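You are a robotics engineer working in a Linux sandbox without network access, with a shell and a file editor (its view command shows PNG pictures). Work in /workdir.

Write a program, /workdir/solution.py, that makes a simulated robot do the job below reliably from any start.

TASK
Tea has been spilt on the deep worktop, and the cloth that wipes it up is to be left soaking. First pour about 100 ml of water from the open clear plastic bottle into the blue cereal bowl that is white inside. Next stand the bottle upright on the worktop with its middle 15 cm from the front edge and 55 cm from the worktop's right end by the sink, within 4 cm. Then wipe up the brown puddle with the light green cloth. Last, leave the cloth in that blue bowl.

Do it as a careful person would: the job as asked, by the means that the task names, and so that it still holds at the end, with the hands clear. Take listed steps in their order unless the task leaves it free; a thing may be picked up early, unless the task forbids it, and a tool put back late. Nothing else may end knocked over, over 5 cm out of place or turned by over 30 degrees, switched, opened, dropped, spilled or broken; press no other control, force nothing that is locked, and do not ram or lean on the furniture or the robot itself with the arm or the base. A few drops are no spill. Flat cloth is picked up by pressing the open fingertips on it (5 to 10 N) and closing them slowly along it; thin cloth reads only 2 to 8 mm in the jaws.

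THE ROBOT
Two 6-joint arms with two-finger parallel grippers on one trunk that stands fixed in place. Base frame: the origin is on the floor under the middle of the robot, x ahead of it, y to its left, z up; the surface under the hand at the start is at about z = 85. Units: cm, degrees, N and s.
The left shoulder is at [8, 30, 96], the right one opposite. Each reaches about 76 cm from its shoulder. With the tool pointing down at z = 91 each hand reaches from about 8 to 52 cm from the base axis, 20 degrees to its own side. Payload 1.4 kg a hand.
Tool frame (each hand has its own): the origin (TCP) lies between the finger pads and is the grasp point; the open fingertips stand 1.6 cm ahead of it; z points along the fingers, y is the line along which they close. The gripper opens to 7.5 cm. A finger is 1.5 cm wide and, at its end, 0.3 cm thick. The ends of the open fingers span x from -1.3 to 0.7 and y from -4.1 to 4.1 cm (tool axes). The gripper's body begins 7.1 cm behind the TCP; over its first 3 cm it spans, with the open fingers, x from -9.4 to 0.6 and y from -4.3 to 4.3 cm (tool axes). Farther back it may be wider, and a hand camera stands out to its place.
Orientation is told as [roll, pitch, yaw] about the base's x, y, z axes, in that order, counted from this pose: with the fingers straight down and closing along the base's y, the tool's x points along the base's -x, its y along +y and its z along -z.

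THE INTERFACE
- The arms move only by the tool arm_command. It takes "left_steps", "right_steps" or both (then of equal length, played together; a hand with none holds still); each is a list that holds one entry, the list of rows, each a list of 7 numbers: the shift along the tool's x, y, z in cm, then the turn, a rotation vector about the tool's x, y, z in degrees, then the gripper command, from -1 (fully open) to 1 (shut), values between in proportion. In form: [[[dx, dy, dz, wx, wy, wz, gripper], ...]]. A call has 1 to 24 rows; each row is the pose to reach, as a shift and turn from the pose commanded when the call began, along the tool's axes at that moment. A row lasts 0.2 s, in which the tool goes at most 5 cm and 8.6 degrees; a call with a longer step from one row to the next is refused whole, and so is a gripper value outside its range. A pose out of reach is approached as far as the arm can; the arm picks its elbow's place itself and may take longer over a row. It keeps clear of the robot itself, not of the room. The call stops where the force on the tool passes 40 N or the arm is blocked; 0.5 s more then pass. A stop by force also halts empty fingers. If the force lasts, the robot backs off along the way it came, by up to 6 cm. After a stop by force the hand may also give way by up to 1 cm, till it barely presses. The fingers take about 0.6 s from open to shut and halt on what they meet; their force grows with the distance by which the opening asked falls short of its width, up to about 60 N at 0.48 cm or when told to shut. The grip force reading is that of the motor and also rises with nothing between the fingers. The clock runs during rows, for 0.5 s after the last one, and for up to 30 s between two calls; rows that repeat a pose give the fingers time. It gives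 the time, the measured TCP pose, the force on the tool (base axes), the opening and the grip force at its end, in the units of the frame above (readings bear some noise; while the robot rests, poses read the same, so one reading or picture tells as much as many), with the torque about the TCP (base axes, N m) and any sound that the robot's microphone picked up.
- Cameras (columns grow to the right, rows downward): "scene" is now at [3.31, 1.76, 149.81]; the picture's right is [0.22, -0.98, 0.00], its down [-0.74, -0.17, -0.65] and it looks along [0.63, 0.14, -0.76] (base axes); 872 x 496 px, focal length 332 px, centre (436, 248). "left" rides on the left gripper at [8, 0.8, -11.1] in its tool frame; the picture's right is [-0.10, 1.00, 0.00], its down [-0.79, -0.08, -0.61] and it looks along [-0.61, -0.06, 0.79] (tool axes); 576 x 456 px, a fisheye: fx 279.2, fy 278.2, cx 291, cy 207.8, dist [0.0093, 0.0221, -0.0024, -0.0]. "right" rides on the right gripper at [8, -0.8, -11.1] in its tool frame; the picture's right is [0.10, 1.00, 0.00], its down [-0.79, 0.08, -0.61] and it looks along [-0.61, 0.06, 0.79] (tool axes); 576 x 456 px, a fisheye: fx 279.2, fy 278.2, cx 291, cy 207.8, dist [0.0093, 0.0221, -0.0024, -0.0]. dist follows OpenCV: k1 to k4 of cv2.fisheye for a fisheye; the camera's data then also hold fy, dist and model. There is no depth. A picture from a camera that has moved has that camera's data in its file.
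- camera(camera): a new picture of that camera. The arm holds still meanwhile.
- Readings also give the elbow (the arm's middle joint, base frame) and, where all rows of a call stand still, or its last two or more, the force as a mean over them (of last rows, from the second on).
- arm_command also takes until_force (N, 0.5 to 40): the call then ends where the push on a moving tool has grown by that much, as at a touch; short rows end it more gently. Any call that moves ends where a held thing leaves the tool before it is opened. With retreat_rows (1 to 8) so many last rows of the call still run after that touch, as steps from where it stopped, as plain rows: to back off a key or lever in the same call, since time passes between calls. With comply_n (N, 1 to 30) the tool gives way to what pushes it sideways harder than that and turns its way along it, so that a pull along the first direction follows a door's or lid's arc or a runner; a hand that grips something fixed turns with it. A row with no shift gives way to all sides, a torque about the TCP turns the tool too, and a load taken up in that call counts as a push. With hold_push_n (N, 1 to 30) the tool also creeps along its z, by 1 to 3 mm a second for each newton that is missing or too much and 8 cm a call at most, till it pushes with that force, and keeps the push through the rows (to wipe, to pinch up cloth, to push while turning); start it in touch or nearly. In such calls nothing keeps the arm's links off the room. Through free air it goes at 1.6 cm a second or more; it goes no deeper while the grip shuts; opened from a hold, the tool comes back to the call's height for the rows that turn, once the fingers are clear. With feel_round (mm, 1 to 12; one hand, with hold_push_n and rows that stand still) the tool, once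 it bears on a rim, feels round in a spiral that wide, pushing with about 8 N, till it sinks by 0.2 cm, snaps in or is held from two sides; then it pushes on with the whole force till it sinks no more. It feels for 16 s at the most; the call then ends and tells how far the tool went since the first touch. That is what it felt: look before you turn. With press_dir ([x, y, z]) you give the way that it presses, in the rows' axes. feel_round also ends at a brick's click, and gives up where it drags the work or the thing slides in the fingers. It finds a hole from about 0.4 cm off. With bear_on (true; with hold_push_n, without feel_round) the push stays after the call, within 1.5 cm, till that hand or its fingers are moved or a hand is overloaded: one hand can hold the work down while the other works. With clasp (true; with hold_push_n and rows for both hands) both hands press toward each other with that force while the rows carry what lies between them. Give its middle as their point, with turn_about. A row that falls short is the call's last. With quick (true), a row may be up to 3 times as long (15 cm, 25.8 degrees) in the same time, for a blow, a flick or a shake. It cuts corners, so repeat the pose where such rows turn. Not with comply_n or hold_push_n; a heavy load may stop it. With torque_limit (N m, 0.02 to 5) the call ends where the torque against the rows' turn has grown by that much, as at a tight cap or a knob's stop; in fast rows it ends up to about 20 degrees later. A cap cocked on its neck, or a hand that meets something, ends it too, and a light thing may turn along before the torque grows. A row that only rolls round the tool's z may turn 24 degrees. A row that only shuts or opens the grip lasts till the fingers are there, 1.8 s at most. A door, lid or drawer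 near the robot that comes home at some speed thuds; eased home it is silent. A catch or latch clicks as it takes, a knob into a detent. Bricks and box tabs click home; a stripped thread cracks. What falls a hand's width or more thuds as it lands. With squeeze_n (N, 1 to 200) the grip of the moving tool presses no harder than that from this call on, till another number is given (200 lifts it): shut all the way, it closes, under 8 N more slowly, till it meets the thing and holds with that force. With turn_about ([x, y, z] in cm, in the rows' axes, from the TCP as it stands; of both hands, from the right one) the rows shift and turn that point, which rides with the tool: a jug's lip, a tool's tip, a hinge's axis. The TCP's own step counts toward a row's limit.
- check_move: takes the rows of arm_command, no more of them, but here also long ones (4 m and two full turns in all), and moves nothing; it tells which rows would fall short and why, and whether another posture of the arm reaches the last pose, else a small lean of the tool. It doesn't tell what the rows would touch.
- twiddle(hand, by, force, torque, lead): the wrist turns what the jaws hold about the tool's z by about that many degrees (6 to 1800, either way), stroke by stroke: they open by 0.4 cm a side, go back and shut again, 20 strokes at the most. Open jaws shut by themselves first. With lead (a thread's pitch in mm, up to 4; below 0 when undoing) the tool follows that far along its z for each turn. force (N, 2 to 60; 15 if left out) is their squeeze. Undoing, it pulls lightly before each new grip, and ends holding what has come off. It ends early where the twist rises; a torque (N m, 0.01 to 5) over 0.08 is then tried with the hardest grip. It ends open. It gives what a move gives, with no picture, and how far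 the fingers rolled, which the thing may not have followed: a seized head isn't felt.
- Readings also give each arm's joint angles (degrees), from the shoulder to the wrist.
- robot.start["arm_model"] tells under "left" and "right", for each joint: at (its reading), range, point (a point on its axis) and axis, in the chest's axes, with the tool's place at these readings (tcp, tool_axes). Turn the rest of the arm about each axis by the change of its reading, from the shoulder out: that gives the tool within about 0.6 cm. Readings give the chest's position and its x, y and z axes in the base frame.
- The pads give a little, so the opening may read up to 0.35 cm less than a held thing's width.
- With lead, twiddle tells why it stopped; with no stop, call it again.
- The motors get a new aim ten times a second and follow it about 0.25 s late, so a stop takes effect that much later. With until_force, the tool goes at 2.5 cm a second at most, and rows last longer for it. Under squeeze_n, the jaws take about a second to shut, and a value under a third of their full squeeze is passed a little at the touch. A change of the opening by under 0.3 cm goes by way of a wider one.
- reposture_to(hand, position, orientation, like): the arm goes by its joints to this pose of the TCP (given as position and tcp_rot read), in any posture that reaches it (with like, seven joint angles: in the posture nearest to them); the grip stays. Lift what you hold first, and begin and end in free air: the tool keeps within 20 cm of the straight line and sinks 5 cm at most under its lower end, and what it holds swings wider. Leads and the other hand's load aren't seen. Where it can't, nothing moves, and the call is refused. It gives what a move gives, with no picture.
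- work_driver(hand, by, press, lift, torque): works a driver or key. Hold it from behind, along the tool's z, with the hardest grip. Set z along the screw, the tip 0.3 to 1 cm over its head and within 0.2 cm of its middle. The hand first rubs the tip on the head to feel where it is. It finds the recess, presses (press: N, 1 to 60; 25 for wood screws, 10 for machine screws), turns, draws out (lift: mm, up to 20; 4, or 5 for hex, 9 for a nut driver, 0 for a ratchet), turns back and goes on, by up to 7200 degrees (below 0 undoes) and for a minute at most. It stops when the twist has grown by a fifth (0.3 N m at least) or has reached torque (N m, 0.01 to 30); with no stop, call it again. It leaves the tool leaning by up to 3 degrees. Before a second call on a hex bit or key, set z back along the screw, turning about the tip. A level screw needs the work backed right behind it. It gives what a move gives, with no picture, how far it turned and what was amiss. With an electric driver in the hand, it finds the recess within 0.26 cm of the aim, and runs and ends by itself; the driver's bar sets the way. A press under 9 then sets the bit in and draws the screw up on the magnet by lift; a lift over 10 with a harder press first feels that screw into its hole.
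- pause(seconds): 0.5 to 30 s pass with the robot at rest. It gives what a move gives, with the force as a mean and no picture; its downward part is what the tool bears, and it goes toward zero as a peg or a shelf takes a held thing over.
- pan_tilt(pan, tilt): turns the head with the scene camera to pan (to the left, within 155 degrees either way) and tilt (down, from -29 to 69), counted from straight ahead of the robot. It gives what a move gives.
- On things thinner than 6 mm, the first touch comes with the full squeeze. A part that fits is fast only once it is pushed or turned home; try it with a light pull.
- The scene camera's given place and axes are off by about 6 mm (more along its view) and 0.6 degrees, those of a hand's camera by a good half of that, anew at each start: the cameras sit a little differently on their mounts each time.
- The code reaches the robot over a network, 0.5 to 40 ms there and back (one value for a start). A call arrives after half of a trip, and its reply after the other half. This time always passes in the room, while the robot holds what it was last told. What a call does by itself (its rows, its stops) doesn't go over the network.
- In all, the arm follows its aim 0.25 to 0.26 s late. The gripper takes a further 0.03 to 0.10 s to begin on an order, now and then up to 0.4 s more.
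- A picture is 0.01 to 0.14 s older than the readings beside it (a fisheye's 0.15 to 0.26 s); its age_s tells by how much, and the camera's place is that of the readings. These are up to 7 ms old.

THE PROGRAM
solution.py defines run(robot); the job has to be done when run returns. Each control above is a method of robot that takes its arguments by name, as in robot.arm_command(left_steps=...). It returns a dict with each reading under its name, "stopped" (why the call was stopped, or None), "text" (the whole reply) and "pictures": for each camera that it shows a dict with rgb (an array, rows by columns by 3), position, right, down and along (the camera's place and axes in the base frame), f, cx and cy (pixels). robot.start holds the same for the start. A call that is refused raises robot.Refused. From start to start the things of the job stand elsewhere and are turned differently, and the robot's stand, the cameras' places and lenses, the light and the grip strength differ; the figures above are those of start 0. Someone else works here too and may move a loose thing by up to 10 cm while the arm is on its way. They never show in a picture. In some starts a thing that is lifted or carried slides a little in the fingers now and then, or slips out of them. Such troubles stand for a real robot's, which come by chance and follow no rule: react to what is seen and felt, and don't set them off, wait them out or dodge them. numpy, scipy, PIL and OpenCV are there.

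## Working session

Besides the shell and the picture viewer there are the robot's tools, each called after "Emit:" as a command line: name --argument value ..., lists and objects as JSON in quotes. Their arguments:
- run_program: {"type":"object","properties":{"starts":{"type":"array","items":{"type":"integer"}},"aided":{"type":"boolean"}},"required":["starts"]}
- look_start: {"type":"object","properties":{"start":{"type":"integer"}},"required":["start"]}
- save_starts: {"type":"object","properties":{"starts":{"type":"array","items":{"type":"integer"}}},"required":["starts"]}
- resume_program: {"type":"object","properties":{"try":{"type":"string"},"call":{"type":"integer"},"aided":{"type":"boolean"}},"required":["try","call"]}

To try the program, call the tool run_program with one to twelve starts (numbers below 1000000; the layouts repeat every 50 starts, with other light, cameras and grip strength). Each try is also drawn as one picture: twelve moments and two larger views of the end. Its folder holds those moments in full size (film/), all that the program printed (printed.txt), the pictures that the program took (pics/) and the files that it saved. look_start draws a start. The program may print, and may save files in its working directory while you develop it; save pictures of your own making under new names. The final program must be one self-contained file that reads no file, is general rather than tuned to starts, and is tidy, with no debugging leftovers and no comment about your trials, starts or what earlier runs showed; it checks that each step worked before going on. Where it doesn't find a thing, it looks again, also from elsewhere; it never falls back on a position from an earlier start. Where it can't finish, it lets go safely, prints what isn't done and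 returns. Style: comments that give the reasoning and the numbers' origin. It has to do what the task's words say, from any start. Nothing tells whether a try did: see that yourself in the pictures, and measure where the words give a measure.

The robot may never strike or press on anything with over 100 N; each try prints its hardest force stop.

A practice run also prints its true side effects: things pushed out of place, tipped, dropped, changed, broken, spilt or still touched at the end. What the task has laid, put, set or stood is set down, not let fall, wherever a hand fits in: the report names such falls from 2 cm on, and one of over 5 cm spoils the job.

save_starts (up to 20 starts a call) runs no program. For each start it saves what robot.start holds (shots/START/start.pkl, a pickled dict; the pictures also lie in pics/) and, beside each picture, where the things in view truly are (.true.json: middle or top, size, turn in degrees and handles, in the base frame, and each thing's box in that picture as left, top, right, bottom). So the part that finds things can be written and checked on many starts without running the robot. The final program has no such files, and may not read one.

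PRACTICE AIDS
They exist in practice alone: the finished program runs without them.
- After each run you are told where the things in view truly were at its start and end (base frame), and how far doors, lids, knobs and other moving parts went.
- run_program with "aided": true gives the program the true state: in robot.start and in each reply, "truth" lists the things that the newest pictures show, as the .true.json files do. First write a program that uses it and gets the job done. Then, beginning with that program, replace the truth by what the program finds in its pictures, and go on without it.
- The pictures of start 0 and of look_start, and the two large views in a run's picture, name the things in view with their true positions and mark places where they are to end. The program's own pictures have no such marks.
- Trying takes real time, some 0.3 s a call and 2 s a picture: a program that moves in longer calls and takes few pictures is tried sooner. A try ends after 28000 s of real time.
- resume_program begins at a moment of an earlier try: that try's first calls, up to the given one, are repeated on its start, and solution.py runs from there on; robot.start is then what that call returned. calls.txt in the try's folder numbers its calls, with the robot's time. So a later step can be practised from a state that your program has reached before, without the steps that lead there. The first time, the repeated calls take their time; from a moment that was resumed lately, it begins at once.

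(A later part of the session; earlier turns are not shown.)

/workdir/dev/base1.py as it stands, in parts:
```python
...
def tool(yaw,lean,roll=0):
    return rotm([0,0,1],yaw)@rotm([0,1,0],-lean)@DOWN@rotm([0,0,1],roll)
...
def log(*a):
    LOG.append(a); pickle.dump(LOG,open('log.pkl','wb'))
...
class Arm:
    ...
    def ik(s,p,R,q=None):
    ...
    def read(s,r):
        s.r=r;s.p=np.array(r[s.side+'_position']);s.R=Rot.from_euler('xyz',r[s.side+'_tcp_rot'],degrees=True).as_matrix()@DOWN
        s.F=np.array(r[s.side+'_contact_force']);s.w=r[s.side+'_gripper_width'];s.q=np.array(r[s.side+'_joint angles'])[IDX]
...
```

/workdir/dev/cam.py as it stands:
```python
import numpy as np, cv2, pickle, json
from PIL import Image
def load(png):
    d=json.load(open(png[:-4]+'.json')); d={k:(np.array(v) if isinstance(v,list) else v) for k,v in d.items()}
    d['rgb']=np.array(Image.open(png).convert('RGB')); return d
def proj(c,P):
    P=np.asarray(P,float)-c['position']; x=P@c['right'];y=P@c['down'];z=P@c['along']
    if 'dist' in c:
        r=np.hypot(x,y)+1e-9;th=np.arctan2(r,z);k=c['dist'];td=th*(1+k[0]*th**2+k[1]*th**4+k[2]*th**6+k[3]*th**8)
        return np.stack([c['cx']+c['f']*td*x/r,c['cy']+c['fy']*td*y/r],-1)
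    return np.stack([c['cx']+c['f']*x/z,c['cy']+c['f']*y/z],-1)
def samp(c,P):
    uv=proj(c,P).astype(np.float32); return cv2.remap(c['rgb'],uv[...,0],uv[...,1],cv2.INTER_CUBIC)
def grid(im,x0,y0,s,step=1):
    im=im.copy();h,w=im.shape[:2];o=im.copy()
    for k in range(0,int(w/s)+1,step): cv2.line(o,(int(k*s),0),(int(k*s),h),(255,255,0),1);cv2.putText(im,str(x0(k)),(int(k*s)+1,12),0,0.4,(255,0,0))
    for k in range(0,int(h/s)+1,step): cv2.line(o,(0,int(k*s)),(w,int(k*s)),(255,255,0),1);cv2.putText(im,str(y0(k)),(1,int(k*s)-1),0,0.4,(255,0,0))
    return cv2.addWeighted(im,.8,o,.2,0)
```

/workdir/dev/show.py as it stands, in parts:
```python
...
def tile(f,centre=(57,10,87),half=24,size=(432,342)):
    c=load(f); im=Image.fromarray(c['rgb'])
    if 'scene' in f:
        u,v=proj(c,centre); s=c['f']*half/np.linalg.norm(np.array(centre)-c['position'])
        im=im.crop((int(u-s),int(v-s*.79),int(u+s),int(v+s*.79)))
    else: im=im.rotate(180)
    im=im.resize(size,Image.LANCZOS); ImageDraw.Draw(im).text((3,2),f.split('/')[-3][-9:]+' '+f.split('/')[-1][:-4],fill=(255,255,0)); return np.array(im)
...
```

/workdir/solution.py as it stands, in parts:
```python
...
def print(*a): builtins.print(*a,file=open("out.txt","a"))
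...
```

View /workdir/pics/v.png

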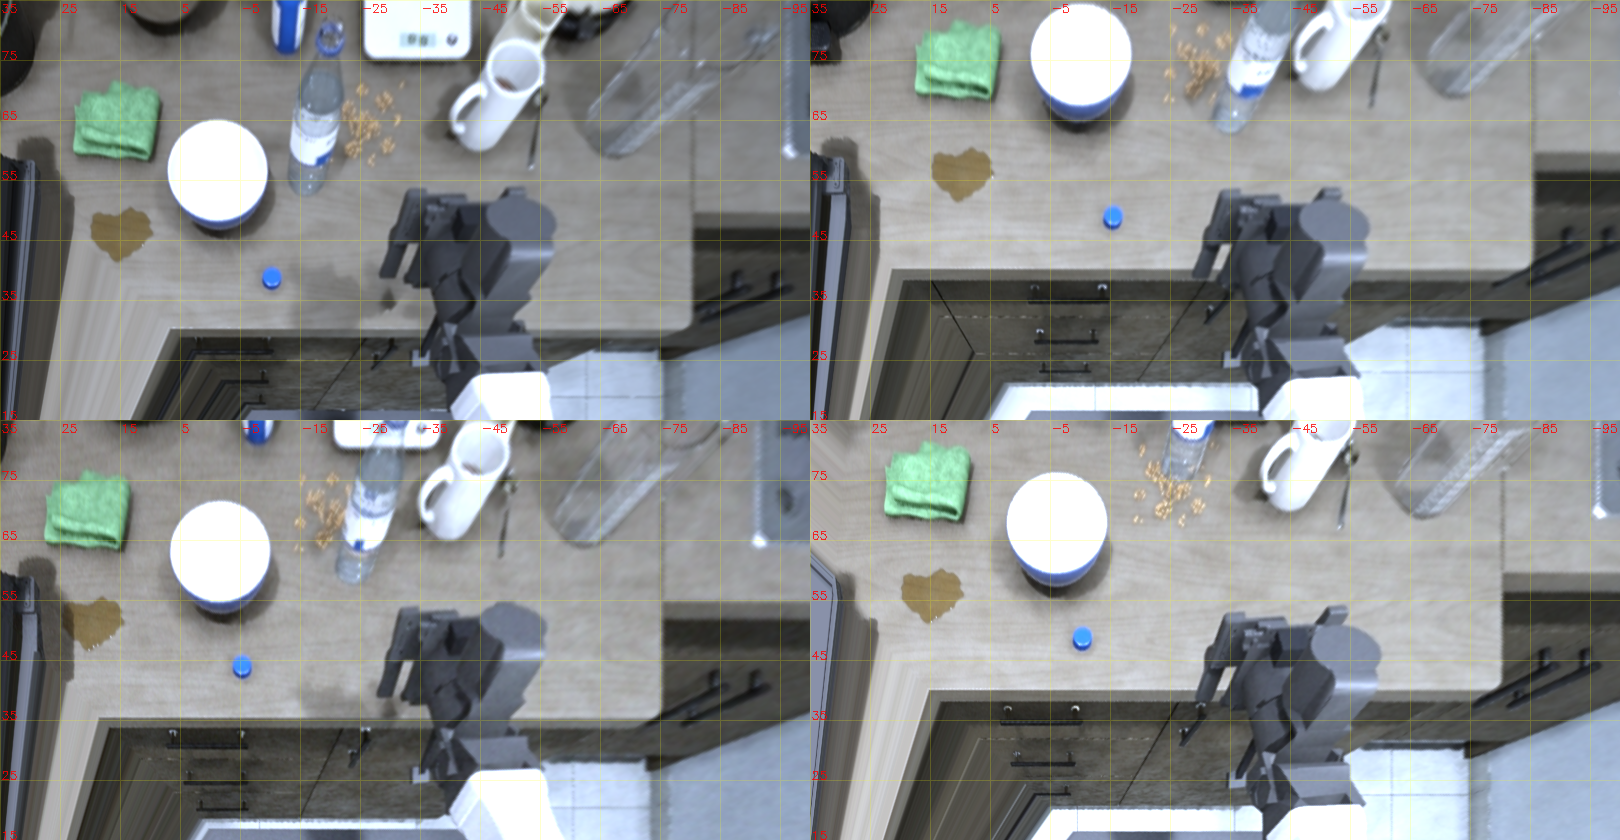

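```bash
cd /workdir && cat > dev/t_reach.py <<'E'
import sys,json,glob;sys.path.insert(0,'dev')
exec(open('dev/base1.py').read()+open('dev/vis1.py').read())
class R: start=pickle.load(open('shots/0/start.pkl','rb'))
L=Arm(R,'left')
for z in (86.7,92,94.5,99,105,110,116):
  for lean in (0,15,30,38,42,45,48,55,70,85):
    ok=[];ok2=[]
    for r in np.arange(10,80,.5):
        q,e=L.ik(np.array([6+r,30,z]),tool(0,lean))
        if e<.05 and q[2]>12 and abs(q[3])<86: ok.append(r)
        if e<.05 and q[2]>24 and abs(q[3])<84: ok2.append(r)
    print(f'{lean}:',(ok[0],ok2[-1],ok[-1]) if ok2 else None,end=' ')
  print(' z',z)
E
python3 dev/t_reach.py | sed 's/np.float64//g'; grep -n "t=" runs/007_start30/out.txt | head -20; cat runs/007_start3/out.txt | cut -c1-170 | head -80
```

```text
0: ((10.0), (46.0), (46.5)) 15: ((10.0), (53.0), (53.0)) 30: ((10.0), (59.5), (60.0)) 38: ((10.0), (63.0), (63.5)) 42: ((11.5), (64.5), (65.0)) 45: ((13.0), (66.0), (66.0)) 48: ((14.5), (67.0), (67.5)) 55: ((22.0), (69.5), (70.0)) 70: ((31.0), (74.0), (74.5)) 85: ((46.5), (76.5), (77.0))  z 86.7
0: ((10.0), (43.0), (43.5)) 15: ((10.0), (51.0), (51.5)) 30: ((10.0), (58.0), (58.0)) 38: ((10.0), (61.5), (61.5)) 42: ((10.0), (63.0), (63.5)) 45: ((10.0), (64.5), (65.0)) 48: ((11.5), (66.0), (66.0)) 55: ((15.0), (68.5), (69.0)) 70: ((21.0), (73.5), (74.0)) 85: ((34.0), (76.5), (77.0))  z 92
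0: ((10.0), (40.5), (41.5)) 15: ((10.0), (50.0), (50.0)) 30: ((10.0), (56.5), (57.0)) 38: ((10.0), (60.5), (60.5)) 42: ((10.0), (62.0), (62.5)) 45: ((10.0), (63.5), (64.0)) 48: ((10.0), (65.0), (65.0)) 55: ((13.5), (68.0), (68.0)) 70: ((20.0), (73.0), (73.5)) 85: ((32.5), (76.5), (76.5))  z 94.5
0: ((10.0), (34.0), (35.5)) 15: ((10.0), (46.5), (47.0)) 30: ((10.0), (54.5), (54.5)) 38: ((10.0), (58.0), (58.5)) 42: ((10.0), (60.0), (60.5)) 45: ((10.0), (61.5), (62.0)) 48: ((10.0), (63.0), (63.5)) 55: ((10.0), (66.0), (66.5)) 70: ((17.5), (72.0), (72.0)) 85: ((23.0), (76.0), (76.0))  z 99
0: None 15: ((14.0), (39.0), (40.0)) 30: ((10.0), (50.0), (50.5)) 38: ((10.0), (54.5), (54.5)) 42: ((10.0), (56.5), (57.0)) 45: ((10.0), (58.0), (58.5)) 48: ((10.0), (59.5), (60.0)) 55: ((10.0), (63.0), (63.5)) 70: ((11.5), (69.5), (70.0)) 85: ((20.0), (74.5), (74.5))  z 105
0: None 15: None 30: ((13.5), (45.0), (45.5)) 38: ((10.5), (50.0), (50.5)) 42: ((10.0), (52.5), (53.0)) 45: ((10.0), (54.0), (54.5)) 48: ((10.0), (56.0), (56.0)) 55: ((10.0), (59.5), (60.0)) 70: ((10.0), (67.0), (67.5)) 85: ((15.5), (72.5), (73.0))  z 110
0: None 15: None 30: None 38: ((17.5), (42.5), (43.0)) 42: ((14.5), (46.0), (46.5)) 45: ((13.0), (48.0), (48.5)) 48: ((11.5), (50.0), (50.0)) 55: ((10.0), (54.0), (54.5)) 70: ((10.0), (63.0), (63.0)) 85: ((10.0), (69.5), (69.5))  z 116
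1:t=1.0 r p [ 34.3  -29.96  92.83] err [ 0.3   0.04 -0.17] [ 0.  -0.1  0.2] F [ 5.4 -0.1  0.6] w 7.5 0.1  2s
2:t=3.3 r p [ 36.03 -29.07  99.03] err [ 0.03 -0.07  0.03] [-0.14  0.19 -0.08] F [ 2.2 -0.2  3.9] w 7.5 0.1  5s
4:t=12.7 r p [ 52.73 -18.37  95.35] err [-0.23 -0.18  0.15] [ 0.26 -0.04 -0.26] F [-2.3 -0.8  2.3] w 7.5 0.1  3s
6:t=13.8 r p [ 56.7  -16.66  95.61] err [-0.15 -0.13  0.3 ] [ 0.39 -0.73  0.25] F [-6.1 -1.8  0.7] w 7.5 0.0  2s
7:t=14.7 r p [ 56.86 -16.58  95.26] err [ 0.01 -0.05 -0.05] [-0.16  0.37 -0.1 ] F [-2.5 -1.5 -0.4] w 7.5 0.0  1s
9:t=15.7 r p [ 59.83 -15.96  95.39] err [-0.01  0.12  0.05] [-0.14  0.27 -0.3 ] F [-5.6 -1.3  0. ] w 7.5 0.1  2s
11:t=17.2 r p [ 64.11 -14.92  95.52] err [-0.03  0.18  0.06] [-0.14  0.27 -0.3 ] F [-7.1 -1.8 -0.3] w 7.5 0.1  2s
13:t=18.5 r p [ 64.19 -15.11  95.6 ] err [ 0.05 -0.01  0.14] [-0.27 -0.07 -0.67] F [-2.2 -0.8  0.9] w 5.98 32.9  3s
15:t=20.1 r p [ 64.17 -15.03  95.92] err [ 0.03  0.07 -0.54] [-0.35  0.53 -0.38] F [-2.6 -0.3 -6.5] w 5.97 35.7  4s
16:t=22.0 r p [ 65.36 -14.69 106.71] err [1.22 0.41 3.25] [ 1.38 -6.36 -0.38] F [4.1 0.6 1.4] w 2.27 25.8 stopped in row 5 (right hand): the held thing left the tool; the commanded pose is now the measured one 5s
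20:t=24.0 r p [ 73.74  -9.11 105.17] err [-1.66 -1.55  1.57] [-0.16 -4.68 -1.91] F [-9.9 -4.2  0.3] w 2.25 34.4  6s
21:t=25.0 l p [36.76 30.03 94.26] err [-0.2  -0.03 -0.41] [ 0.01  0.8  -0.1 ] F [ 0.3 -0.1 -1.6] w 7.5 0.0  2s
22:t=26.7 l p [ 46.68  13.45 103.17] err [-0.13 -0.09  0.17] [-0.45 -0.36  0.07] F [-7.   3.  -4.5] w 7.5 0.0  4s
t=1.0 r p [ 34.23 -30.17  92.99] err [ 0.23 -0.17 -0.01] [-0.  -0.2 -0. ] F [ 4.7 -0.1  1. ] w 7.49 0.0  2s
t=3.3 r p [ 35.92 -29.18  99.12] err [-0.08 -0.18  0.12] [-0.08  0.3  -0.19] F [3.1 0.3 3.2] w 7.49 0.1  4s
bottle [ 0.48 -0.34] 0.70027184 0.27146977 bowl [ 0.45 -0.07]
t=12.2 r p [ 53.33 -33.37  95.02] err [-0.39  0.5  -0.18] [-0.24  0.52  0.68] F [-6.6  0.7 -0.4] w 7.49 0.0  3s
t=13.1 r p [ 53.71 -33.99  95.15] err [-0.01 -0.12 -0.05] [ 0.13 -0.11 -0.29] F [-4.3  0.8  0.2] w 7.49 0.0  1s
  hand [ 0.26 -0.06  0.59] [-0.01 -0.01  1.  ] 0.64
t=14.1 r p [ 58.75 -34.31  95.58] err [ 0.26 -0.32  0.49] [ 0.06 -1.21 -0.19] F [-6.7  1.5  0.4] w 7.49 0.1  1s
t=15.0 r p [ 58.57 -34.24  95.21] err [ 0.08 -0.25  0.12] [-0.06 -0.3  -0.46] F [-3.1 -0.2  0.6] w 7.49 0.1  1s
  hand [0.24 0.09 0.44] [ 0.02 -0.02  1.  ] 0.64
t=15.8 r p [ 61.42 -34.43  94.88] err [-0.03 -0.35 -0.06] [-0.04 -0.1  -0.36] F [-5.3 -0.2  1. ] w 7.49 0.0  1s
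t=16.7 r p [ 61.45 -34.05  94.89] err [-0.    0.03 -0.05] [-0.14  0.01 -0.24] F [-4.5 -0.6  0.3] w 7.49 0.1  2s
  hand [ 0.46 -0.19  0.6 ] [-0.02 -0.03  1.  ] 0.6
t=18.2 r p [ 65.64 -34.43  95.19] err [-0.02  0.26  0.09] [-0.14 -0.09 -0.34] F [-7.2  0.7 -0.1] w 7.49 0.1  3s
    water bottle {'centre': [65.2, -34.5, 95.6], 'tilt': 0}
t=19.3 r p [ 65.68 -34.57  95.3 ] err [0.02 0.12 0.2 ] [-0.05  0.2  -0.25] F [-2.5  0.6  1.6] w 5.85 37.4  3s
    water bottle {'centre': [65.2, -34.4, 95.7], 'tilt': 1}
t=20.9 r p [ 65.72 -34.42  95.6 ] err [ 0.06  0.27 -0.5 ] [0.21 0.38 0.  ] F [ 3.4 -1.  -4.8] w 5.85 38.1  4s
t=22.4 r p [ 65.96 -34.5  101.77] err [ 0.3   0.19 -1.33] [ 0.27  1.08 -0.1 ] F [-0.7  0.1 -7.7] w 5.85 37.5  6s
    water bottle {'centre': [65.5, -34.3, 101.8], 'tilt': 2}
t=24.8 r p [ 72.62 -22.51 103.88] err [-0.01 -0.01  0.58] [ 0.35 -0.1  -0.4 ] F [ 4.6  0.1 -2.4] w 5.85 37.3  6s
t=25.8 l p [36.83 30.38 94.12] err [-0.07  0.08 -0.47] [-0.   0.9  0.2] F [ 1.5 -0.5 -2.1] w 7.49 0.0  3s
t=27.7 l p [ 43.17   6.48 103.13] err [0.01 0.04 0.13] [-0.61 -0.09  0.62] F [-8.7  5.4 -6.3] w 7.49 0.2  5s
    water bottle {'centre': [72.3, -22.3, 103.9], 'tilt': 0}
t=31.1 r p [ 72.8  -22.35 102.73] err [0.17 0.15 0.93] [ 1.37 -0.42  0.05] F [ 6.5  1.9 -1.9] w 5.85 37.2  9s
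t=32.0 r p [ 72.59 -22.54 101.86] err [-0.04 -0.04  0.06] [-0.21 -0.05  0.06] F [ 6.3  1.7 -2.5] w 5.85 36.9  12s
    water bottle {'centre': [71.9, -21.9, 101.6], 'tilt': 68}
t=33.1 r p [ 72.61 -22.57 101.95] err [-0.02 -0.07  0.15] [ 0.04 -0.26 -0.09] F [ 0.4 -0.5 -1.8] w 5.85 37.8  13s
    water bottle {'centre': [71.9, -22.0, 101.7], 'tilt': 73}
t=36.4 r p [ 72.52 -22.57 101.97] err [-0.11 -0.07  0.17] [-0.15 -0.16 -0.13] F [ 1.7  0.4 -1.8] w 5.85 36.9  16s
    water bottle {'centre': [71.8, -21.9, 101.7], 'tilt': 76}
t=39.6 r p [ 72.54 -22.56 101.74] err [-0.09 -0.06 -0.06] [-0.25  0.35 -0.27] F [-0.6 -1.  -2. ] w 5.85 37.1  11s
    water bottle {'centre': [71.8, -21.9, 101.5], 'tilt': 78}
t=42.9 r p [ 72.6  -22.5  101.82] err [-0.03  0.    0.02] [-0.1  -0.15  0.01] F [-1.2 -0.6 -5.2] w 5.85 37.4  20s
    water bottle {'centre': [71.8, -21.9, 101.5], 'tilt': 80}
t=46.1 r p [ 72.5  -22.59 101.75] err [-0.13 -0.09 -0.05] [-0.26 -0.09 -0.04] F [ 1.6  0.4 -2.5] w 5.85 37.1  25s
    water bottle {'centre': [71.8, -21.9, 101.5], 'tilt': 81}
t=49.3 r p [ 72.5  -22.55 102.03] err [-0.13 -0.05  0.23] [-0.03 -0.35 -0.21] F [-0.6  0.4 -1.3] w 5.85 37.6  26s
    water bottle {'centre': [71.8, -21.9, 101.7], 'tilt': 82}
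t=52.6 r p [ 72.54 -22.52 102.4 ] err [-0.09 -0.02  0.6 ] [-0.21 -0.99 -0.13] F [-0.9 -0.3 -1.9] w 5.85 37.4  27s
    water bottle {'centre': [71.8, -21.9, 102.1], 'tilt': 83}
t=56.4 r p [ 72.51 -22.23  99.15] err [-0.12  0.27 -2.65] [-1.39  1.66  0.14] F [-6.3 -1.6 -5.6] w 5.85 37.2  34s
    water bottle {'centre': [71.7, -21.4, 99.0], 'tilt': 61}
t=59.3 r p [ 72.63 -22.33 101.25] err [ 0.    0.17 -0.55] [-1.29 -0.26  0.28] F [ 4.8  1.6 -0.7] w 5.85 37.1  11s
    water bottle {'centre': [72.3, -21.9, 101.3], 'tilt': 2}
t=62.0 r p [ 55.17 -29.77 101.85] err [ 0.17 -0.04 -1.45] [-1.35  1.65  0.52] F [ 3.2 -0.4 -4. ] w 5.85 37.2  9s
t=63.1 r p [ 54.99 -29.73  97.5 ] err [-0.01  0.   -0.3 ] [-1.35  0.64  0.52] F [-0.9 -0.9  1.1] w 5.85 36.8  3s
    water bottle {'centre': [54.5, -29.7, 97.8], 'tilt': 2}
t=64.7 r p [ 54.97 -29.75  95.42] err [-0.03 -0.02  0.12] [-1.35 -0.26  0.42] F [ 0.4  0.1 -0.5] w 5.85 36.8  4s
t=66.2 r p [ 54.94 -29.89  95.25] err [-0.06 -0.16 -0.05] [-1.24 -0.35  0.21] F [-1.9  1.   3.9] w 5.85 36.5  4s
    water bottle {'centre': [54.4, -29.7, 95.7], 'tilt': 2}
t=68.4 r p [ 54.94 -29.94  95.34] err [-0.06 -0.21  0.04] [-1.24 -0.45  0.1 ] F [-0.3  0.4 -0.2] w 7.49 0.1  5s
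    water bottle {'centre': [54.5, -30.1, 95.6], 'tilt': 0}
t=70.1 r p [ 45.96 -29.83  94.54] err [-0.04 -0.05 -0.76] [-1.29  0.85  0.21] F [ 3.6 -0.6  0.5] w 7.49 0.1  3s
    water bottle {'centre': [54.5, -30.1, 95.6], 'tilt': 0}
    cereal bowl {'centre': [67.8, -9.4, 88.4], 'tilt': 0}
```

```bash
cd /workdir && cat > dev/p1_vision.py <<'E'
"""Pours 100 ml of water into the blue bowl, stands the bottle on its place, wipes up the tea
and leaves the cloth soaking in the bowl.

The head camera finds the things and judges each result. The right hand works the bottle and the
left hand the cloth; each first learns from its own camera how far it truly is from its readings.
Units are cm, degrees, N, s and ml; places are in the base frame.
"""
from collections import namedtuple

import cv2
import numpy as np
from scipy.optimize import least_squares
from scipy.spatial.transform import Rotation

# From the task.
TOP = 85.0
DOSE = 100.0
FROM_FRONT, FROM_END = 15.0, 55.0

# The bottle as measured, heights from its foot: a white label with a blue band at its lower edge
# and a blue line at its upper edge, and a blue ring on the neck. It holds about 420 ml.
BOTTLE_R = 3.2
LABEL_LOW, LABEL_HIGH = 6.0, 11.1
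RING_Z, RING_R = 19.8, 1.5
BOTTLE_WEIGHT = 4.3

# The bowl as measured: its rim and its flat floor, from which the wall rises at 45 degrees.
RIM_R, RIM_Z = 7.5, 6.8
FLOOR_R, FLOOR_Z = 3.6, 0.95

# Half the thickness of the folded cloth.
CLOTH_Z = 1.3

UP = np.array([0.0, 0.0, 1.0])
FINGERS_DOWN = np.diag([-1.0, 1.0, -1.0])


class Setback(Exception):
    """A step did not work. The hand lets go safely and the step begins again."""


# ---------------------------------------------------------------------------------------------
# Geometry
# ---------------------------------------------------------------------------------------------

def length(v):
    return np.linalg.norm(v, axis=-1)


def unit(v):
    return v / np.linalg.norm(v, axis=-1, keepdims=True)


def turn(vector):
    """The matrix of a rotation vector given in degrees."""
    return cv2.Rodrigues(np.radians(np.asarray(vector, float)))[0]


def turn_vector(matrix):
    return np.degrees(Rotation.from_matrix(matrix).as_rotvec())


def heading(yaw):
    return turn(yaw * UP)[:, 0]


def tool_axes(yaw, lean):
    """Fingers that close level and lean from straight down (0) toward the heading (90)."""
    return turn(yaw * UP) @ turn([0, -lean, 0]) @ FINGERS_DOWN


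def mesh(*axes):
    return np.stack(np.meshgrid(*axes, indexing="ij"), -1).reshape(-1, len(axes))


def above(place, height=0.0):
    """The points that lie so high over these places of the worktop."""
    place = np.asarray(place, float)
    return np.stack(np.broadcast_arrays(place[..., 0], place[..., 1], TOP + height), -1)


def circles(centre, radius, height, angles):
    """Points on level circles, one row for each centre, radius or height given."""
    spokes = np.column_stack([np.cos(angles), np.sin(angles)])
    places = np.asarray(centre)[..., None, :2] + np.asarray(radius)[..., None, None] * spokes
    return above(places, np.asarray(height)[..., None])


def search(score, guess, spread, samples=200, rounds=7):
    """Maximises a score of many rows at once by sampling ever closer round the best tenth."""
    rng = np.random.default_rng(0)
    best = mean = np.array(guess, float)
    cov = np.diag(np.square(spread))
    for _ in range(rounds):
        rows = rng.multivariate_normal(mean, cov, samples)
        rows[0] = best
        values = score(rows)
        elite = rows[np.argsort(-values)[:samples // 10]]
        best, mean, cov = elite[0], elite.mean(0), 0.9 * np.cov(elite.T) + 0.15 * cov
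    return best, values.max()


# ---------------------------------------------------------------------------------------------
# Pictures
# ---------------------------------------------------------------------------------------------

class View:
    """A picture with its camera. Colours are taken relative to the worktop's own, which removes
    the cast of lamp and camera, and as logarithms, so that exposure drops out of differences."""

    def __init__(self, picture, cast=None):
        self.position = np.array(picture["position"], float)
        axes = np.column_stack([picture["right"], picture["down"], picture["along"]])
        self.axes = Rotation.from_matrix(axes).as_matrix()
        self.focal = np.array([picture["f"], picture.get("fy", picture["f"])])
        self.centre = np.array([picture["cx"], picture["cy"]]) - 0.5
        self.dist = picture.get("dist")
        self.rgb = cv2.GaussianBlur(np.asarray(picture["rgb"], np.float32), (0, 0), 0.6)
        self.cast = self.worktop_colour() if cast is None else cast
        self.rgb /= self.cast
        self.red, green, blue = cv2.split(np.log(self.rgb + 10))
        self.light = np.minimum(np.minimum(self.red, green), blue)
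        # The tint is about -0.5 for tea, 0 for the worktop, 0.27 for white and over 0.6 for blue.
        self.tint = blue - self.red
        self.blue = np.clip((self.tint - 0.3) / 0.7, 0, 1)
        self.green = green - np.maximum(self.red, blue)

    def worktop_colour(self):
        """Most of the strip just ahead of the resting hands is bare; the dark parts are fingers."""
        strip = above(mesh(np.arange(42, 58), np.arange(-50, 50)))
        colours = self.sample(self.rgb, strip[self.shows(strip)])
        colours = colours[colours[:, 1] > 0.6 * np.median(colours[:, 1])]
        return np.median(colours / colours[:, 1:2], 0)

    def remount(self, mount):
        """Turns (first three numbers) and shifts (last three) the camera along its own axes."""
        self.position = self.position + self.axes @ mount[3:]
        self.axes = self.axes @ turn(mount[:3])
        return self

    def pixels(self, points):
        v = (points - self.position) @ self.axes
        if self.dist is None:
            return self.centre + self.focal * v[..., :2] / np.maximum(v[..., 2:], 1e-3)
        off_axis = length(v[..., :2]) + 1e-9
        angle = np.arctan2(off_axis, v[..., 2])
        bent = angle * np.polyval([*self.dist[::-1], 1], angle ** 2)
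        return self.centre + self.focal * v[..., :2] * (bent / off_axis)[..., None]

    def shows(self, points):
        pixels = self.pixels(points)
        return ((pixels >= 0) & (pixels < self.rgb.shape[1::-1])).all(-1)

    def sample(self, image, points):
        pixels = self.pixels(points).astype(np.float32)
        values = cv2.remap(image, pixels.reshape(-1, pixels.shape[-2], 2), None, cv2.INTER_LINEAR,
                           borderMode=cv2.BORDER_REPLICATE)
        return values.reshape(pixels.shape[:-1] + image.shape[2:])

    def rays(self, pixels):
        """For the head camera, whose lens does not distort."""
        flat = (np.reshape(pixels, (-1, 2)) - self.centre) / self.focal
        return unit(np.column_stack([flat, np.ones(len(flat))]) @ self.axes.T)


def hits(origin, rays, height):
    return origin + rays * (TOP + height - origin[2]) / rays[:, 2:]


def head_mount(views):
    """How the head camera truly sits: the mount for which features seen at several pans and
    tilts fall on the same places. They are taken to be 3 cm high, as most things here are low."""
    sift = cv2.SIFT_create(1500, contrastThreshold=0.02)
    greys = [np.clip(16 * np.sqrt(v.rgb[..., 1]), 0, 255).astype(np.uint8) for v in views]
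    features = [(v, *sift.detectAndCompute(grey, None)) for v, grey in zip(views, greys)]
    pairs = []
    for i, (a, keys_a, marks_a) in enumerate(features):
        for b, keys_b, marks_b in features[:i]:
            matches = [m for m, second in cv2.BFMatcher().knnMatch(marks_a, marks_b, k=2)
                       if m.distance < 0.8 * second.distance]
            rays_a = a.rays([keys_a[m.queryIdx].pt for m in matches])
            rays_b = b.rays([keys_b[m.trainIdx].pt for m in matches])
            points = hits(a.position, rays_a, 3)
            good = ((length(unit(points - b.position) - rays_b) < 0.04) & (rays_a[:, 2] < 0)
                    & (points[:, 0] > 42) & (points[:, 0] < 120))
            pairs.append((a, b, rays_a[good] @ a.axes, rays_b[good] @ b.axes))

    def misfit(mount):
        turned, parts = turn(mount[:3]), [0.1 * mount[:3], 0.15 * mount[3:]]
        for a, b, own_a, own_b in pairs:
            points = hits(a.position + a.axes @ mount[3:], own_a @ (a.axes @ turned).T, 3)
            seen = unit(points - b.position - b.axes @ mount[3:])
            parts.append(np.degrees(seen - own_b @ (b.axes @ turned).T).ravel())
        return np.concatenate(parts)

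    return least_squares(misfit, np.zeros(6), loss="cauchy", f_scale=0.1).x


def hand_mount(view, tcp, axes):
    """How a hand camera truly sits: the shift that puts the open fingers' edges on their dark
    outline. Each edge is given by its two ends and its outward direction, in tool axes."""
    edges = [((0.5, 4.15, 1.2), (0.5, 4.6, -1.2), (0, 1, 0)),
             ((0.5, 4.7, -1.5), (0.5, 6.2, -5), (0, 1, 0.4)),
             ((-1, 3.75, 1), (-3.2, 3.75, -2), (0, -1, 0)),
             ((0.5, 3.85, 1.45), (0.5, 4.05, 1.45), (0, 0, 1.5))]
    points = np.vstack([np.linspace(a, b, 10) * [1, k, 1] for a, b, _ in edges for k in (-1, 1)])
    out = np.vstack([np.tile(n, (10, 1)) * [1, k, 1] for _, _, n in edges for k in (-1, 1)])

    def contrast(shifts, step):
        outer, inner = (view.sample(view.red, tcp + (points + d * out - shifts[:, None]) @ axes.T)
                        for d in (step, -step))
        return np.tanh(3 * (outer - inner)).mean(1)

    shift, _ = search(lambda rows: contrast(rows, 0.2), np.zeros(3), [0.35] * 3, 300, 4)
    shift, _ = search(lambda rows: contrast(rows, 0.05), shift, [0.15] * 3, 200, 6)
    return np.r_[0, 0, 0, view.axes.T @ axes @ shift]


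def find_bottle_place(view):
    """The bottle's place, measured from the worktop's front edge and right end. Each is a line
    with bare worktop on one side and something darker on the other."""
    level = np.median(view.sample(view.light, above(mesh(np.arange(42, 58), np.arange(-70, 0)))))

    def edge(line, inward):
        def at(image, d):
            return view.sample(image, line + d * inward)
        step = np.clip((at(view.light, 0.6) - at(view.light, -0.6)) / 0.4, 0, 1.5)
        for d in (0.8, 2, 5):
            step *= (abs(at(view.light, d) - level) < 0.3) & (abs(at(view.tint, d)) < 0.12)
        return (step * view.shows(line)).mean(-1)

    fronts = mesh(np.arange(20, 55, 0.25), np.arange(-10, 10.1, 0.5))
    along = np.arange(-75.0, 10)[:, None]
    scores = [edge(above([x, 0]) + along * heading(yaw + 90), heading(yaw)) for x, yaw in fronts]
    x, yaw = fronts[np.argmax(scores)]
    back, left = heading(yaw), heading(yaw + 90)
    # Only the front 17 cm of the end stand free: behind that the sink's worktop joins on.
    corners = above([x, 0]) + np.arange(-110, -62, 0.25)[:, None] * left
    ends = edge(corners[:, None] + np.arange(4, 15, 0.5)[:, None] * back, left)
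    if max(scores) < 0.3 or ends.max() < 0.5:
        return None
    corner = corners[ends > 0.9 * ends.max()][0]
    return (corner + FROM_FRONT * back + FROM_END * left)[:2]


def find_bowl(view):
    """The bowl's middle: a circle of the rim's size that is white within and darker without."""
    angles = np.linspace(0, 2 * np.pi, 72, endpoint=False)

    def light(centres, radius, every=1):
        return view.sample(view.light, circles(centres, radius, RIM_Z, angles[::every]))

    places = mesh(np.arange(30.0, 90), np.arange(-40.0, 35))
    inside = np.minimum(light(places, RIM_R - 1.1, 3), light(places, RIM_R - 3.6, 3) + 0.2)
    scores = np.clip((inside - light(places, RIM_R + 0.9, 3)) / 0.5, -1, 1).mean(1)
    if scores.max() < 0.7:
        return None
    fit, _ = search(lambda c: np.tanh(light(c, c[:, 2] - 0.25) - light(c, c[:, 2] + 0.25)).mean(1),
                    [*places[scores.argmax()], RIM_R], [0.4, 0.4, 0.1], 100, 8)
    return fit[:2]


def water_in(view, bowl):
    """The water in the bowl, from how far up the wall its edge stands; 0 if none shows. Water
    is darker and bluer than the dry wall, a shadow darker and browner. The near wall is hidden."""
    away = bowl - view.position[:2]
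    angles = np.arctan2(away[1], away[0]) + np.radians(np.linspace(-100, 100, 60))
    depths = np.arange(0.3, 3, 0.02)

    def inward_step(image, d):
        inner, outer = (view.sample(image, circles(bowl, FLOOR_R + h, FLOOR_Z + h, angles))
                        for h in (depths - d, depths + d))
        return inner - outer

    scores = (np.tanh(-inward_step(view.red, 0.2) / 0.2).mean(1)
              * np.clip(inward_step(view.tint, 0.5).mean(1) / 0.025, 0, 1))
    if scores.max() < 0.25:
        return 0.0
    depth = depths[scores.argmax()]
    return np.pi / 3 * ((FLOOR_R + depth) ** 3 - FLOOR_R ** 3)


def bottle_surface(view, feet, axes):
    """A function that samples a picture on many supposed bottles at once, by height and by the
    way round from the side facing the camera (0) to the outline (-1, 1)."""
    toward = view.position - feet
    toward -= axes * (toward * axes).sum(-1, keepdims=True)
    to_outline = np.arccos(np.minimum(BOTTLE_R / length(toward), 1))[:, None]
    front = unit(toward)
    side = np.cross(axes, front)

    def sample(image, height, way_round, radius=BOTTLE_R):
        height, way_round, radius = map(np.ravel, np.broadcast_arrays(height, way_round, radius))
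        angle = (to_outline * way_round)[..., None]
        spokes = np.cos(angle) * front[:, None] + np.sin(angle) * side[:, None]
        return view.sample(image, feet[:, None] + height[:, None] * axes[:, None]
                           + radius[:, None] * spokes)

    return sample


def bottle_likeness(view, places):
    """0 to 1 for a bottle standing at each place: it needs ring, label, band and grey body."""
    on = bottle_surface(view, above(places), np.tile(UP, (len(places), 1)))
    arc, low = np.linspace(-0.7, 0.7, 7), [[1.5], [3], [4.5]]

    def share(step, full):
        return np.clip(step / full, -0.3, 1).mean(1)

    def grey(*where):
        return np.clip(1.5 - abs(on(view.tint, *where) - 0.27) / 0.14, 0, 1).mean(1)

    ring = share(np.minimum(on(view.tint, RING_Z, 1.6 * arc, RING_R), 1)
                 - np.maximum(on(view.tint, RING_Z - 0.5, 1.6 * arc, RING_R + 0.8), 0.27), 0.3)
    label = share(np.maximum(on(view.light, 10.2, arc), on(view.light, 8.6, arc))
                  - np.maximum(on(view.light, 4.5, arc), on(view.light, 16.5, 0.6 * arc)), 0.4)
    band = share(on(view.tint, LABEL_LOW + 0.3, arc)
                 - np.maximum(on(view.tint, LABEL_LOW - 1, arc), 0.2), 0.2)
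    body = grey(low + [[12.5], [15.5]], arc) - 0.5 * grey(low, [-1, 1], BOTTLE_R + 1)
    return np.prod(np.clip([ring, label, band, body], 0, 1), 0) ** 0.25


def find_bottle(view):
    """The standing bottle's middle. Every blue spot in the picture is tried as its neck ring."""
    spots = hits(view.position, view.rays(np.argwhere(view.blue > 0.25)[:, ::-1]), RING_Z)[:, :2]
    spots = spots[(abs(spots - [60, -15]) < [35, 50]).all(1)]
    if not len(spots):
        return None
    spots = np.unique(np.round(spots / 1.5), axis=0) * 1.5
    around = np.arange(-2, 2.1, 0.5)
    places = np.unique((spots[:, None] + mesh(around, around)).reshape(-1, 2), axis=0)
    place, score = search(lambda rows: bottle_likeness(view, rows),
                          places[bottle_likeness(view, places).argmax()], [0.3, 0.3], 60, 4)
    return place if score > 0.36 else None


def label_match(view, feet, axes, step):
    """How well the label's band, top line and two sides show as edges, probed a step apart."""
    on = bottle_surface(view, feet, axes)
    arc, heights = np.linspace(-0.8, 0.8, 11), np.linspace(LABEL_LOW + 0.3, LABEL_HIGH - 0.3, 9)
    band = on(view.blue, LABEL_LOW + min(step, 0.22), arc) - on(view.blue, LABEL_LOW - step, arc)
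    line, paper = LABEL_HIGH - 0.08, LABEL_HIGH - 0.17 - step
    top = (np.tanh(2 * (on(view.light, paper, arc) - on(view.light, line, arc)))
           + on(view.blue, line, arc) - on(view.blue, paper, arc))
    sides = sum(np.tanh(length(np.log((on(view.rgb, heights, k, BOTTLE_R - step) + 15)
                                      / (on(view.rgb, heights, k, BOTTLE_R + step) + 15))))
                for k in (-1, 1))
    return (band.mean(1) + top.mean(1) / 2 + sides.mean(1) / 2) / 3


def fit_label(view, foot, axis):
    """The bottle's foot and axis in a hand camera's view, within 4 cm of those expected."""
    middle = (LABEL_LOW + LABEL_HIGH) / 2
    sight = foot + middle * axis - view.position
    side = unit(np.cross(axis, sight))
    ahead = np.cross(side, axis)

    def poses(rows):
        """A row holds the shifts sideways, up and along the sight, and the two leans."""
        axes = unit(axis + rows[:, 3:4] * side + rows[:, 4:5] * ahead)
        sights = (sight + rows[:, :1] * side + rows[:, 1:2] * axis) * (1 + rows[:, 2:3] / length(sight))
        return view.position + sights - middle * axes, axes

    coarse = mesh(np.arange(-4, 4.1, 0.4), np.arange(-4, 4.7, 0.2), np.arange(-3, 3.1, 1.5),
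                  [-0.04, 0.04], [0])
    step = 1.5 * length(sight) / view.focal[0]
    best, score = search(lambda rows: label_match(view, *poses(rows), step) - length(rows[:, 3:]) ** 2,
                         coarse[label_match(view, *poses(coarse), 0.3).argmax()],
                         [0.25, 0.1, 0.7, 0.03, 0.03], 200, 10)
    feet, axes = poses(best[None])
    return (feet[0], axes[0]) if score > 0.47 else None


# The part of the worktop that the left hand works on, in cells about as large as a pixel.
CELL = 0.25
GROUND = np.stack(np.meshgrid(np.arange(25, 95, CELL), np.arange(-40, 50, CELL), indexing="ij"), -1)


def largest_patch(mask, least_area):
    """The places of the cells in the mask's largest patch; None if that is too small."""
    count, labels, stats, _ = cv2.connectedComponentsWithStats(mask.astype(np.uint8))
    areas = stats[1:, cv2.CC_STAT_AREA] * CELL ** 2
    return GROUND[labels == areas.argmax() + 1] if count > 1 and areas.max() > least_area else None


def find_cloth(view, height=CLOTH_Z):
    """The places that the cloth covers. Even bunched it is larger than the green of the sponge."""
    ground = above(GROUND, height)
    return largest_patch((view.sample(view.green, ground) > 0.12) & view.shows(ground), 35)


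def find_puddle(view):
    """The places that the puddle covers. Crumbs have its colour, but are under 1 cm across."""
    ground = above(GROUND)
    brown = (view.sample(view.tint, ground) < -0.25) & view.shows(ground)
    return largest_patch(cv2.morphologyEx(np.uint8(brown), cv2.MORPH_OPEN, np.ones((5, 5))), 15)
E
cat > dev/t_all.py <<'E'
import sys,json,glob,pickle,time;sys.path.insert(0,'dev')
from p1_vision import *
from cam import load
np.set_printoptions(precision=2,suppress=True,linewidth=200)
for st in range(38):
    s=pickle.load(open(f'shots/{st}/start.pkl','rb')); t={x['name']:x for x in json.load(open(f'shots/{st}/pics/000_scene.true.json'))['things']}
    w=np.array(t['deep worktop']['top'][:2])-[70,-1]
    v=View(s['pictures']['scene']); c=find_cloth(v); p=find_puddle(v); b=find_bowl(v); bo=find_bottle(v)
    out=[]
    for side in ('left','right'):
        h=View(s['pictures'][side]); R=Rotation.from_euler('xyz',s[side+'_tcp_rot'],degrees=True).as_matrix()@FINGERS_DOWN
        near=h.sample(h.tint,above(h.position[:2]+mesh(np.arange(9,14,.5),np.r_[-16:-8:.5,8:16:.5])))
        out+=[round(float(np.median(near)),2),hand_mount(h,np.array(s[side+'_position']),R)[3:]]
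    print(st,c.mean(0)-t['light green cloth']['centre'][:2],len(c)//16,None if p is None else (p.mean(0)-w,len(p)//16),b-t['cereal bowl']['centre'][:2],None if bo is None else bo-t['water bottle']['centre'][:2],round(water_in(v,b)),*out)
for st in (0,3,8,10,12,26,30,37):
    t={x['name']:x for x in json.load(open(f'shots/{st}/pics/000_scene.true.json'))['things']}
    S=sorted(glob.glob(f'runs/007_start{st}/pics/*scene.png')); cast=View(load(S[4])).cast
    m=head_mount([View(load(f),cast) for f in S[1:5]]); V=[View(load(f),cast).remount(m) for f in S]
    t0=time.time();g=find_bottle_place(V[1]);t1=time.time()
    b=find_bowl(V[4]); B=[find_bowl(v) for v in V[5:]]
    print(st,g-t['deep worktop']['top'][:2]+[25,24],round(t1-t0,1),[round(water_in(v,b)) for v in V[5:]],[None if x is None else round(float(length(x-b)),1) for x in B[::3]])
E
python3 dev/t_all.py | sed 's/array//g'
```

```text
0 [-1.35 -0.46] 148 (([44.56, 14.42]), 54) [-1.27 -0.69] [-1.14 -0.82] 0 -0.02 [0.04 0.23 0.05] -0.02 [0.02 0.14 0.15]
1 [-0.85  0.05] 146 (([45.26, 14.94]), 53) [-0.84  0.06] [-0.99  0.06] 0 -0.01 [0.33 0.13 0.4 ] 0.01 [-0.25 -0.1  -0.21]
2 [-0.64 -0.17] 148 (([45.31, 14.67]), 55) [-0.63 -0.41] [-0.5  -0.49] 0 -0.0 [-0.45 -0.06  0.25] 0.01 [-0.24  0.47  0.63]
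3 [-0.05  1.21] 155 (([45.64, 15.86]), 54) [-0.06  0.64] [-0.04  0.26] 0 -0.02 [0.39 0.09 0.11] -0.0 [-0.02 -0.2   0.34]
4 [1.03 0.76] 155 (([46.44, 15.54]), 57) [0.5  0.13] [ 0.28 -0.26] 0 -0.0 [-0.19  0.34 -0.56] -0.02 [ 0.18  0.01 -0.29]
5 [-0.41  0.02] 145 (([45.44, 14.89]), 49) [-0.32 -0.08] [-0.22 -0.07] 0 -0.0 [-0.07 -0.01 -0.45] 0.0 [ 0.1  -0.35  0.13]
6 [0.44 0.45] 149 (([46.33, 15.05]), 54) [0.63 0.14] [0.86 0.09] 0 -0.02 [0.3  0.24 0.26] -0.01 [ 0.25 -0.22  0.25]
7 [-0.73 -0.9 ] 142 (([45.43, 14.05]), 54) [-0.63 -0.76] [-0.33 -0.59] 0 -0.02 [-0.06  0.05 -0.5 ] -0.0 [-0.1  -0.27  0.2 ]
8 [ 1.2 -0.6] 149 (([47.04, 14.24]), 54) [ 1.05 -0.77] [ 1.07 -0.66] 0 0.0 [-0.13  0.04  0.92] -0.01 [0.09 0.04 0.16]
9 [0.53 0.12] 154 (([46.19, 14.84]), 55) [ 0.52 -0.48] [ 0.95 -0.56] 0 -0.01 [ 0.02 -0.06  0.82] 0.01 [ 0.06  0.26 -0.64]
10 [2.33 0.64] 157 (([47.67, 15.5 ]), 57) [ 2.03 -0.05] [ 2.33 -0.97] 0 -0.01 [-0.17  0.32 -0.76] -0.0 [-0.52  0.12  0.52]
11 [-1.16  0.78] 148 (([44.88, 15.58]), 54) [-0.87  0.47] [-0.98  0.5 ] 0 -0.01 [-0.13  0.41 -0.85] 0.0 [-0.41  0.22  0.12]
12 [-0.28 -0.29] 149 (([45.45, 14.5 ]), 56) [-0.25 -0.62] [ 0.21 -0.6 ] 0 -0.03 [ 0.36  0.07 -0.14] -0.01 [-0.41  0.03 -0.35]
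13 [ 0.1  -0.54] 152 (([45.77, 14.27]), 54) [ 0.01 -0.87] [ 0.02 -1.17] 0 -0.01 [ 0.37 -0.13 -0.74] 0.01 [-0.06 -0.03  0.08]
14 [-0.15 -0.28] 147 (([45.8 , 14.46]), 52) [-0.01 -0.56] None 0 -0.01 [-0.16  0.2   0.06] 0.01 [-0.09  0.04 -0.02]
15 [-0.72 -0.3 ] 144 (([45.28, 14.54]), 54) [-0.61 -0.41] [-0.36 -0.26] 0 -0.02 [-0.1   0.57  0.04] 0.0 [ 0.08 -0.09  0.34]
16 [-0.35 -0.12] 145 (([45.48, 14.81]), 48) [-0.16 -0.19] [ 0.44 -0.34] 0 -0.02 [ 0.1   0.09 -0.1 ] -0.0 [ 0.03  0.07 -0.15]
17 [0.11 0.46] 145 (([46.2, 15.3]), 51) [-0.08  0.37] [-0.62  0.6 ] 0 -0.01 [ 0.12 -0.29 -0.16] 0.0 [-0.28 -0.23 -0.45]
18 [-0.26  0.62] 150 (([45.66, 15.36]), 55) [-0.26  0.3 ] [-0.17  0.33] 0 -0.01 [-0.48 -0.35 -0.52] -0.0 [-0.04  0.37 -0.73]
19 [0.86 0.13] 152 (([46.51, 14.99]), 54) [ 0.73 -0.24] [ 0.61 -0.62] 0 -0.01 [ 0.05 -0.26  0.03] -0.01 [-0.06  0.03 -0.1 ]
20 [0.17 1.29] 152 (([45.8 , 16.14]), 58) [-0.15  0.81] [-0.14  0.6 ] 0 -0.01 [-0.01 -0.03 -0.27] -0.01 [-0.25  0.4  -0.05]
21 [1.23 0.33] 149 (([46.94, 15.12]), 57) [1.   0.03] [ 1.11 -0.05] 0 -0.02 [-0.05  0.23 -0.07] -0.01 [-0.11  0.26 -0.  ]
22 [-1.05  0.54] 141 (([45.2 , 15.27]), 47) [-0.45  0.41] [-0.88  0.99] 0 -0.01 [ 0.1   0.36 -0.45] -0.01 [-0.23  0.08 -0.16]
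23 [ 0.97 -0.06] 151 (([46.82, 14.75]), 52) [ 1.02 -0.25] [ 1.46 -0.33] 0 -0.01 [ 0.01 -0.52 -0.54] 0.01 [0.2  0.05 0.09]
24 [-1.25  0.45] 144 (([44.99, 15.14]), 53) [-1.03  0.44] [-0.94  0.62] 0 -0.01 [ 0.17  0.28 -0.04] 0.01 [-0.42 -0.25 -0.25]
25 [ 0.04 -0.14] 150 (([45.93, 14.79]), 53) [-0.03 -0.39] [-0.02 -0.61] 0 -0.0 [-0.4  -0.01 -0.95] 0.01 [-0.06  0.38  0.33]
26 [0.25 1.32] 149 (([46.09, 16.13]), 55) [0.23 1.02] [0.49 1.13] 0 -0.01 [-0.08  0.39 -0.77] -0.0 [-0.57  0.18 -0.4 ]
27 [-0.11 -0.52] 145 (([45.79, 14.44]), 56) [-0.3  -0.66] [-0.37 -0.51] 0 -0.01 [-0.13 -0.16 -0.25] -0.0 [-0.14  0.34 -0.18]
28 [ 0.72 -0.62] 148 (([46.51, 14.09]), 53) [ 0.65 -0.78] [ 0.92 -0.79] 0 -0.03 [-0.06  0.29 -0.54] -0.01 [0.05 0.08 0.58]
29 [-1.28 -1.01] 147 (([44.87, 14.07]), 55) [-1.43 -1.06] [-1.53 -0.88] 0 -0.02 [ 0.04  0.58 -0.35] 0.01 [-0.27 -0.19 -0.05]
30 [0.95 0.81] 152 (([46.82, 15.84]), 55) [0.91 0.61] [0.88 0.47] 0 -0.01 [ 0.17 -0.21 -0.26] 0.01 [ 0.41 -0.17  0.45]
31 [1.18 1.28] 158 (([46.57, 15.9 ]), 57) [1.12 0.62] [1.45 0.21] 0 -0.02 [-0.   -0.07 -0.86] 0.0 [0.76 0.09 0.34]
32 [-0.58 -0.57] 147 (([45.52, 14.41]), 52) [-0.37 -0.71] [-0.3  -0.82] 0 -0.01 [ 0.34  0.59 -0.38] 0.01 [ 0.11  0.   -0.52]
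33 [-1.49  0.26] 144 (([44.67, 15.14]), 53) [-1.28  0.23] [-1.13  0.37] 0 -0.01 [ 0.35 -0.21 -0.4 ] 0.0 [ 0.4  -0.16 -0.2 ]
34 [0.13 0.65] 147 (([46.  , 15.36]), 54) [0.25 0.42] [0.47 0.49] 0 -0.01 [0.22 0.09 0.68] -0.0 [-0.16 -0.43  0.04]
35 [-1.02  1.09] 148 (([44.94, 15.8 ]), 49) [-0.97  0.87] [-0.9   1.12] 0 -0.0 [-0.34 -0.27 -0.78] 0.01 [ 0.04 -0.15  0.05]
36 [-0.24  0.39] 151 (([45.5 , 15.36]), 52) [-0.4   0.16] [-0.36  0.06] 0 -0.02 [ 0.44  0.22 -0.87] 0.01 [-0.39 -0.06 -0.38]
37 [ 2.04 -0.62] 152 (([47.73, 14.24]), 55) [ 1.67 -0.87] [ 1.69 -1.13] 0 -0.02 [-0.09 -0.19  0.13] 0.0 [ 0.16 -0.13  0.18]
0 [-0.17 -0.88] 0.8 [0, 0, 0, 0, 0, 0, 0, 0, 0, 0, 0, 0, 0, 0, 14, 17, 36, 67, 68, 68, 68] [0.0, 0.0, 0.0, 0.0, 0.1, 0.1, 0.0]
3 [ 0.25 -0.75] 0.8 [0, 0, 0, 0, 0, 0, 0, 0, 0, 0, 13, 13, 31, 44, 50, 64, 79, 97, 97, 97, 97] [0.0, 0.0, 0.0, 0.1, 0.1, 0.0, 0.0]
8 [-0.29 -0.38] 0.8 [0, 0, 0, 0, 0, 0, 0, 0, 0, 0, 0, 0, 0, 13, 13, 24, 36, 56, 56, 56, 56] [0.0, 0.1, 0.1, 0.1, 0.1, 0.1, 0.0]
10 [ 0.5  -0.75] 0.8 [0, 0, 0, 0, 0, 0, 0, 0, 0, 0, 0, 0, 0, 0, 0, 13, 13, 25, 27, 27, 27] [0.0, 0.1, 0.4, 0.3, 0.2, 0.2, 0.3]
12 [ 0.25 -0.5 ] 0.8 [0, 0, 0, 0, 0, 0, 0, 0, 0, 0, 0, 0, 0, 13, 29, 32, 53, 77, 77, 77, 77] [0.0, 0.1, 0.1, 0.1, 0.1, 0.1, 0.0]
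26 [ 0.25 -0.75] 0.8 [0, 0, 0, 0, 0, 0, 0, 0, 0, 0, 0, 0, 0, 16, 40, 43, 68, 80, 80, 80, 82] [0.0, 0.0, 0.0, 0.0, 0.1, 0.0, 0.0]
30 [ 0.5  -0.75] 0.8 [0, 0] [0.0]
37 [ 0.25 -0.75] 0.8 [0, 0, 0, 0, 0, 0, 0, 0, 0, 13, 36, 38, 61, 68, 85, 0, 122, 129, 129, 129, 129] [0.0, 0.1, 0.1, 0.1, 0.1, None, 0.0]
```

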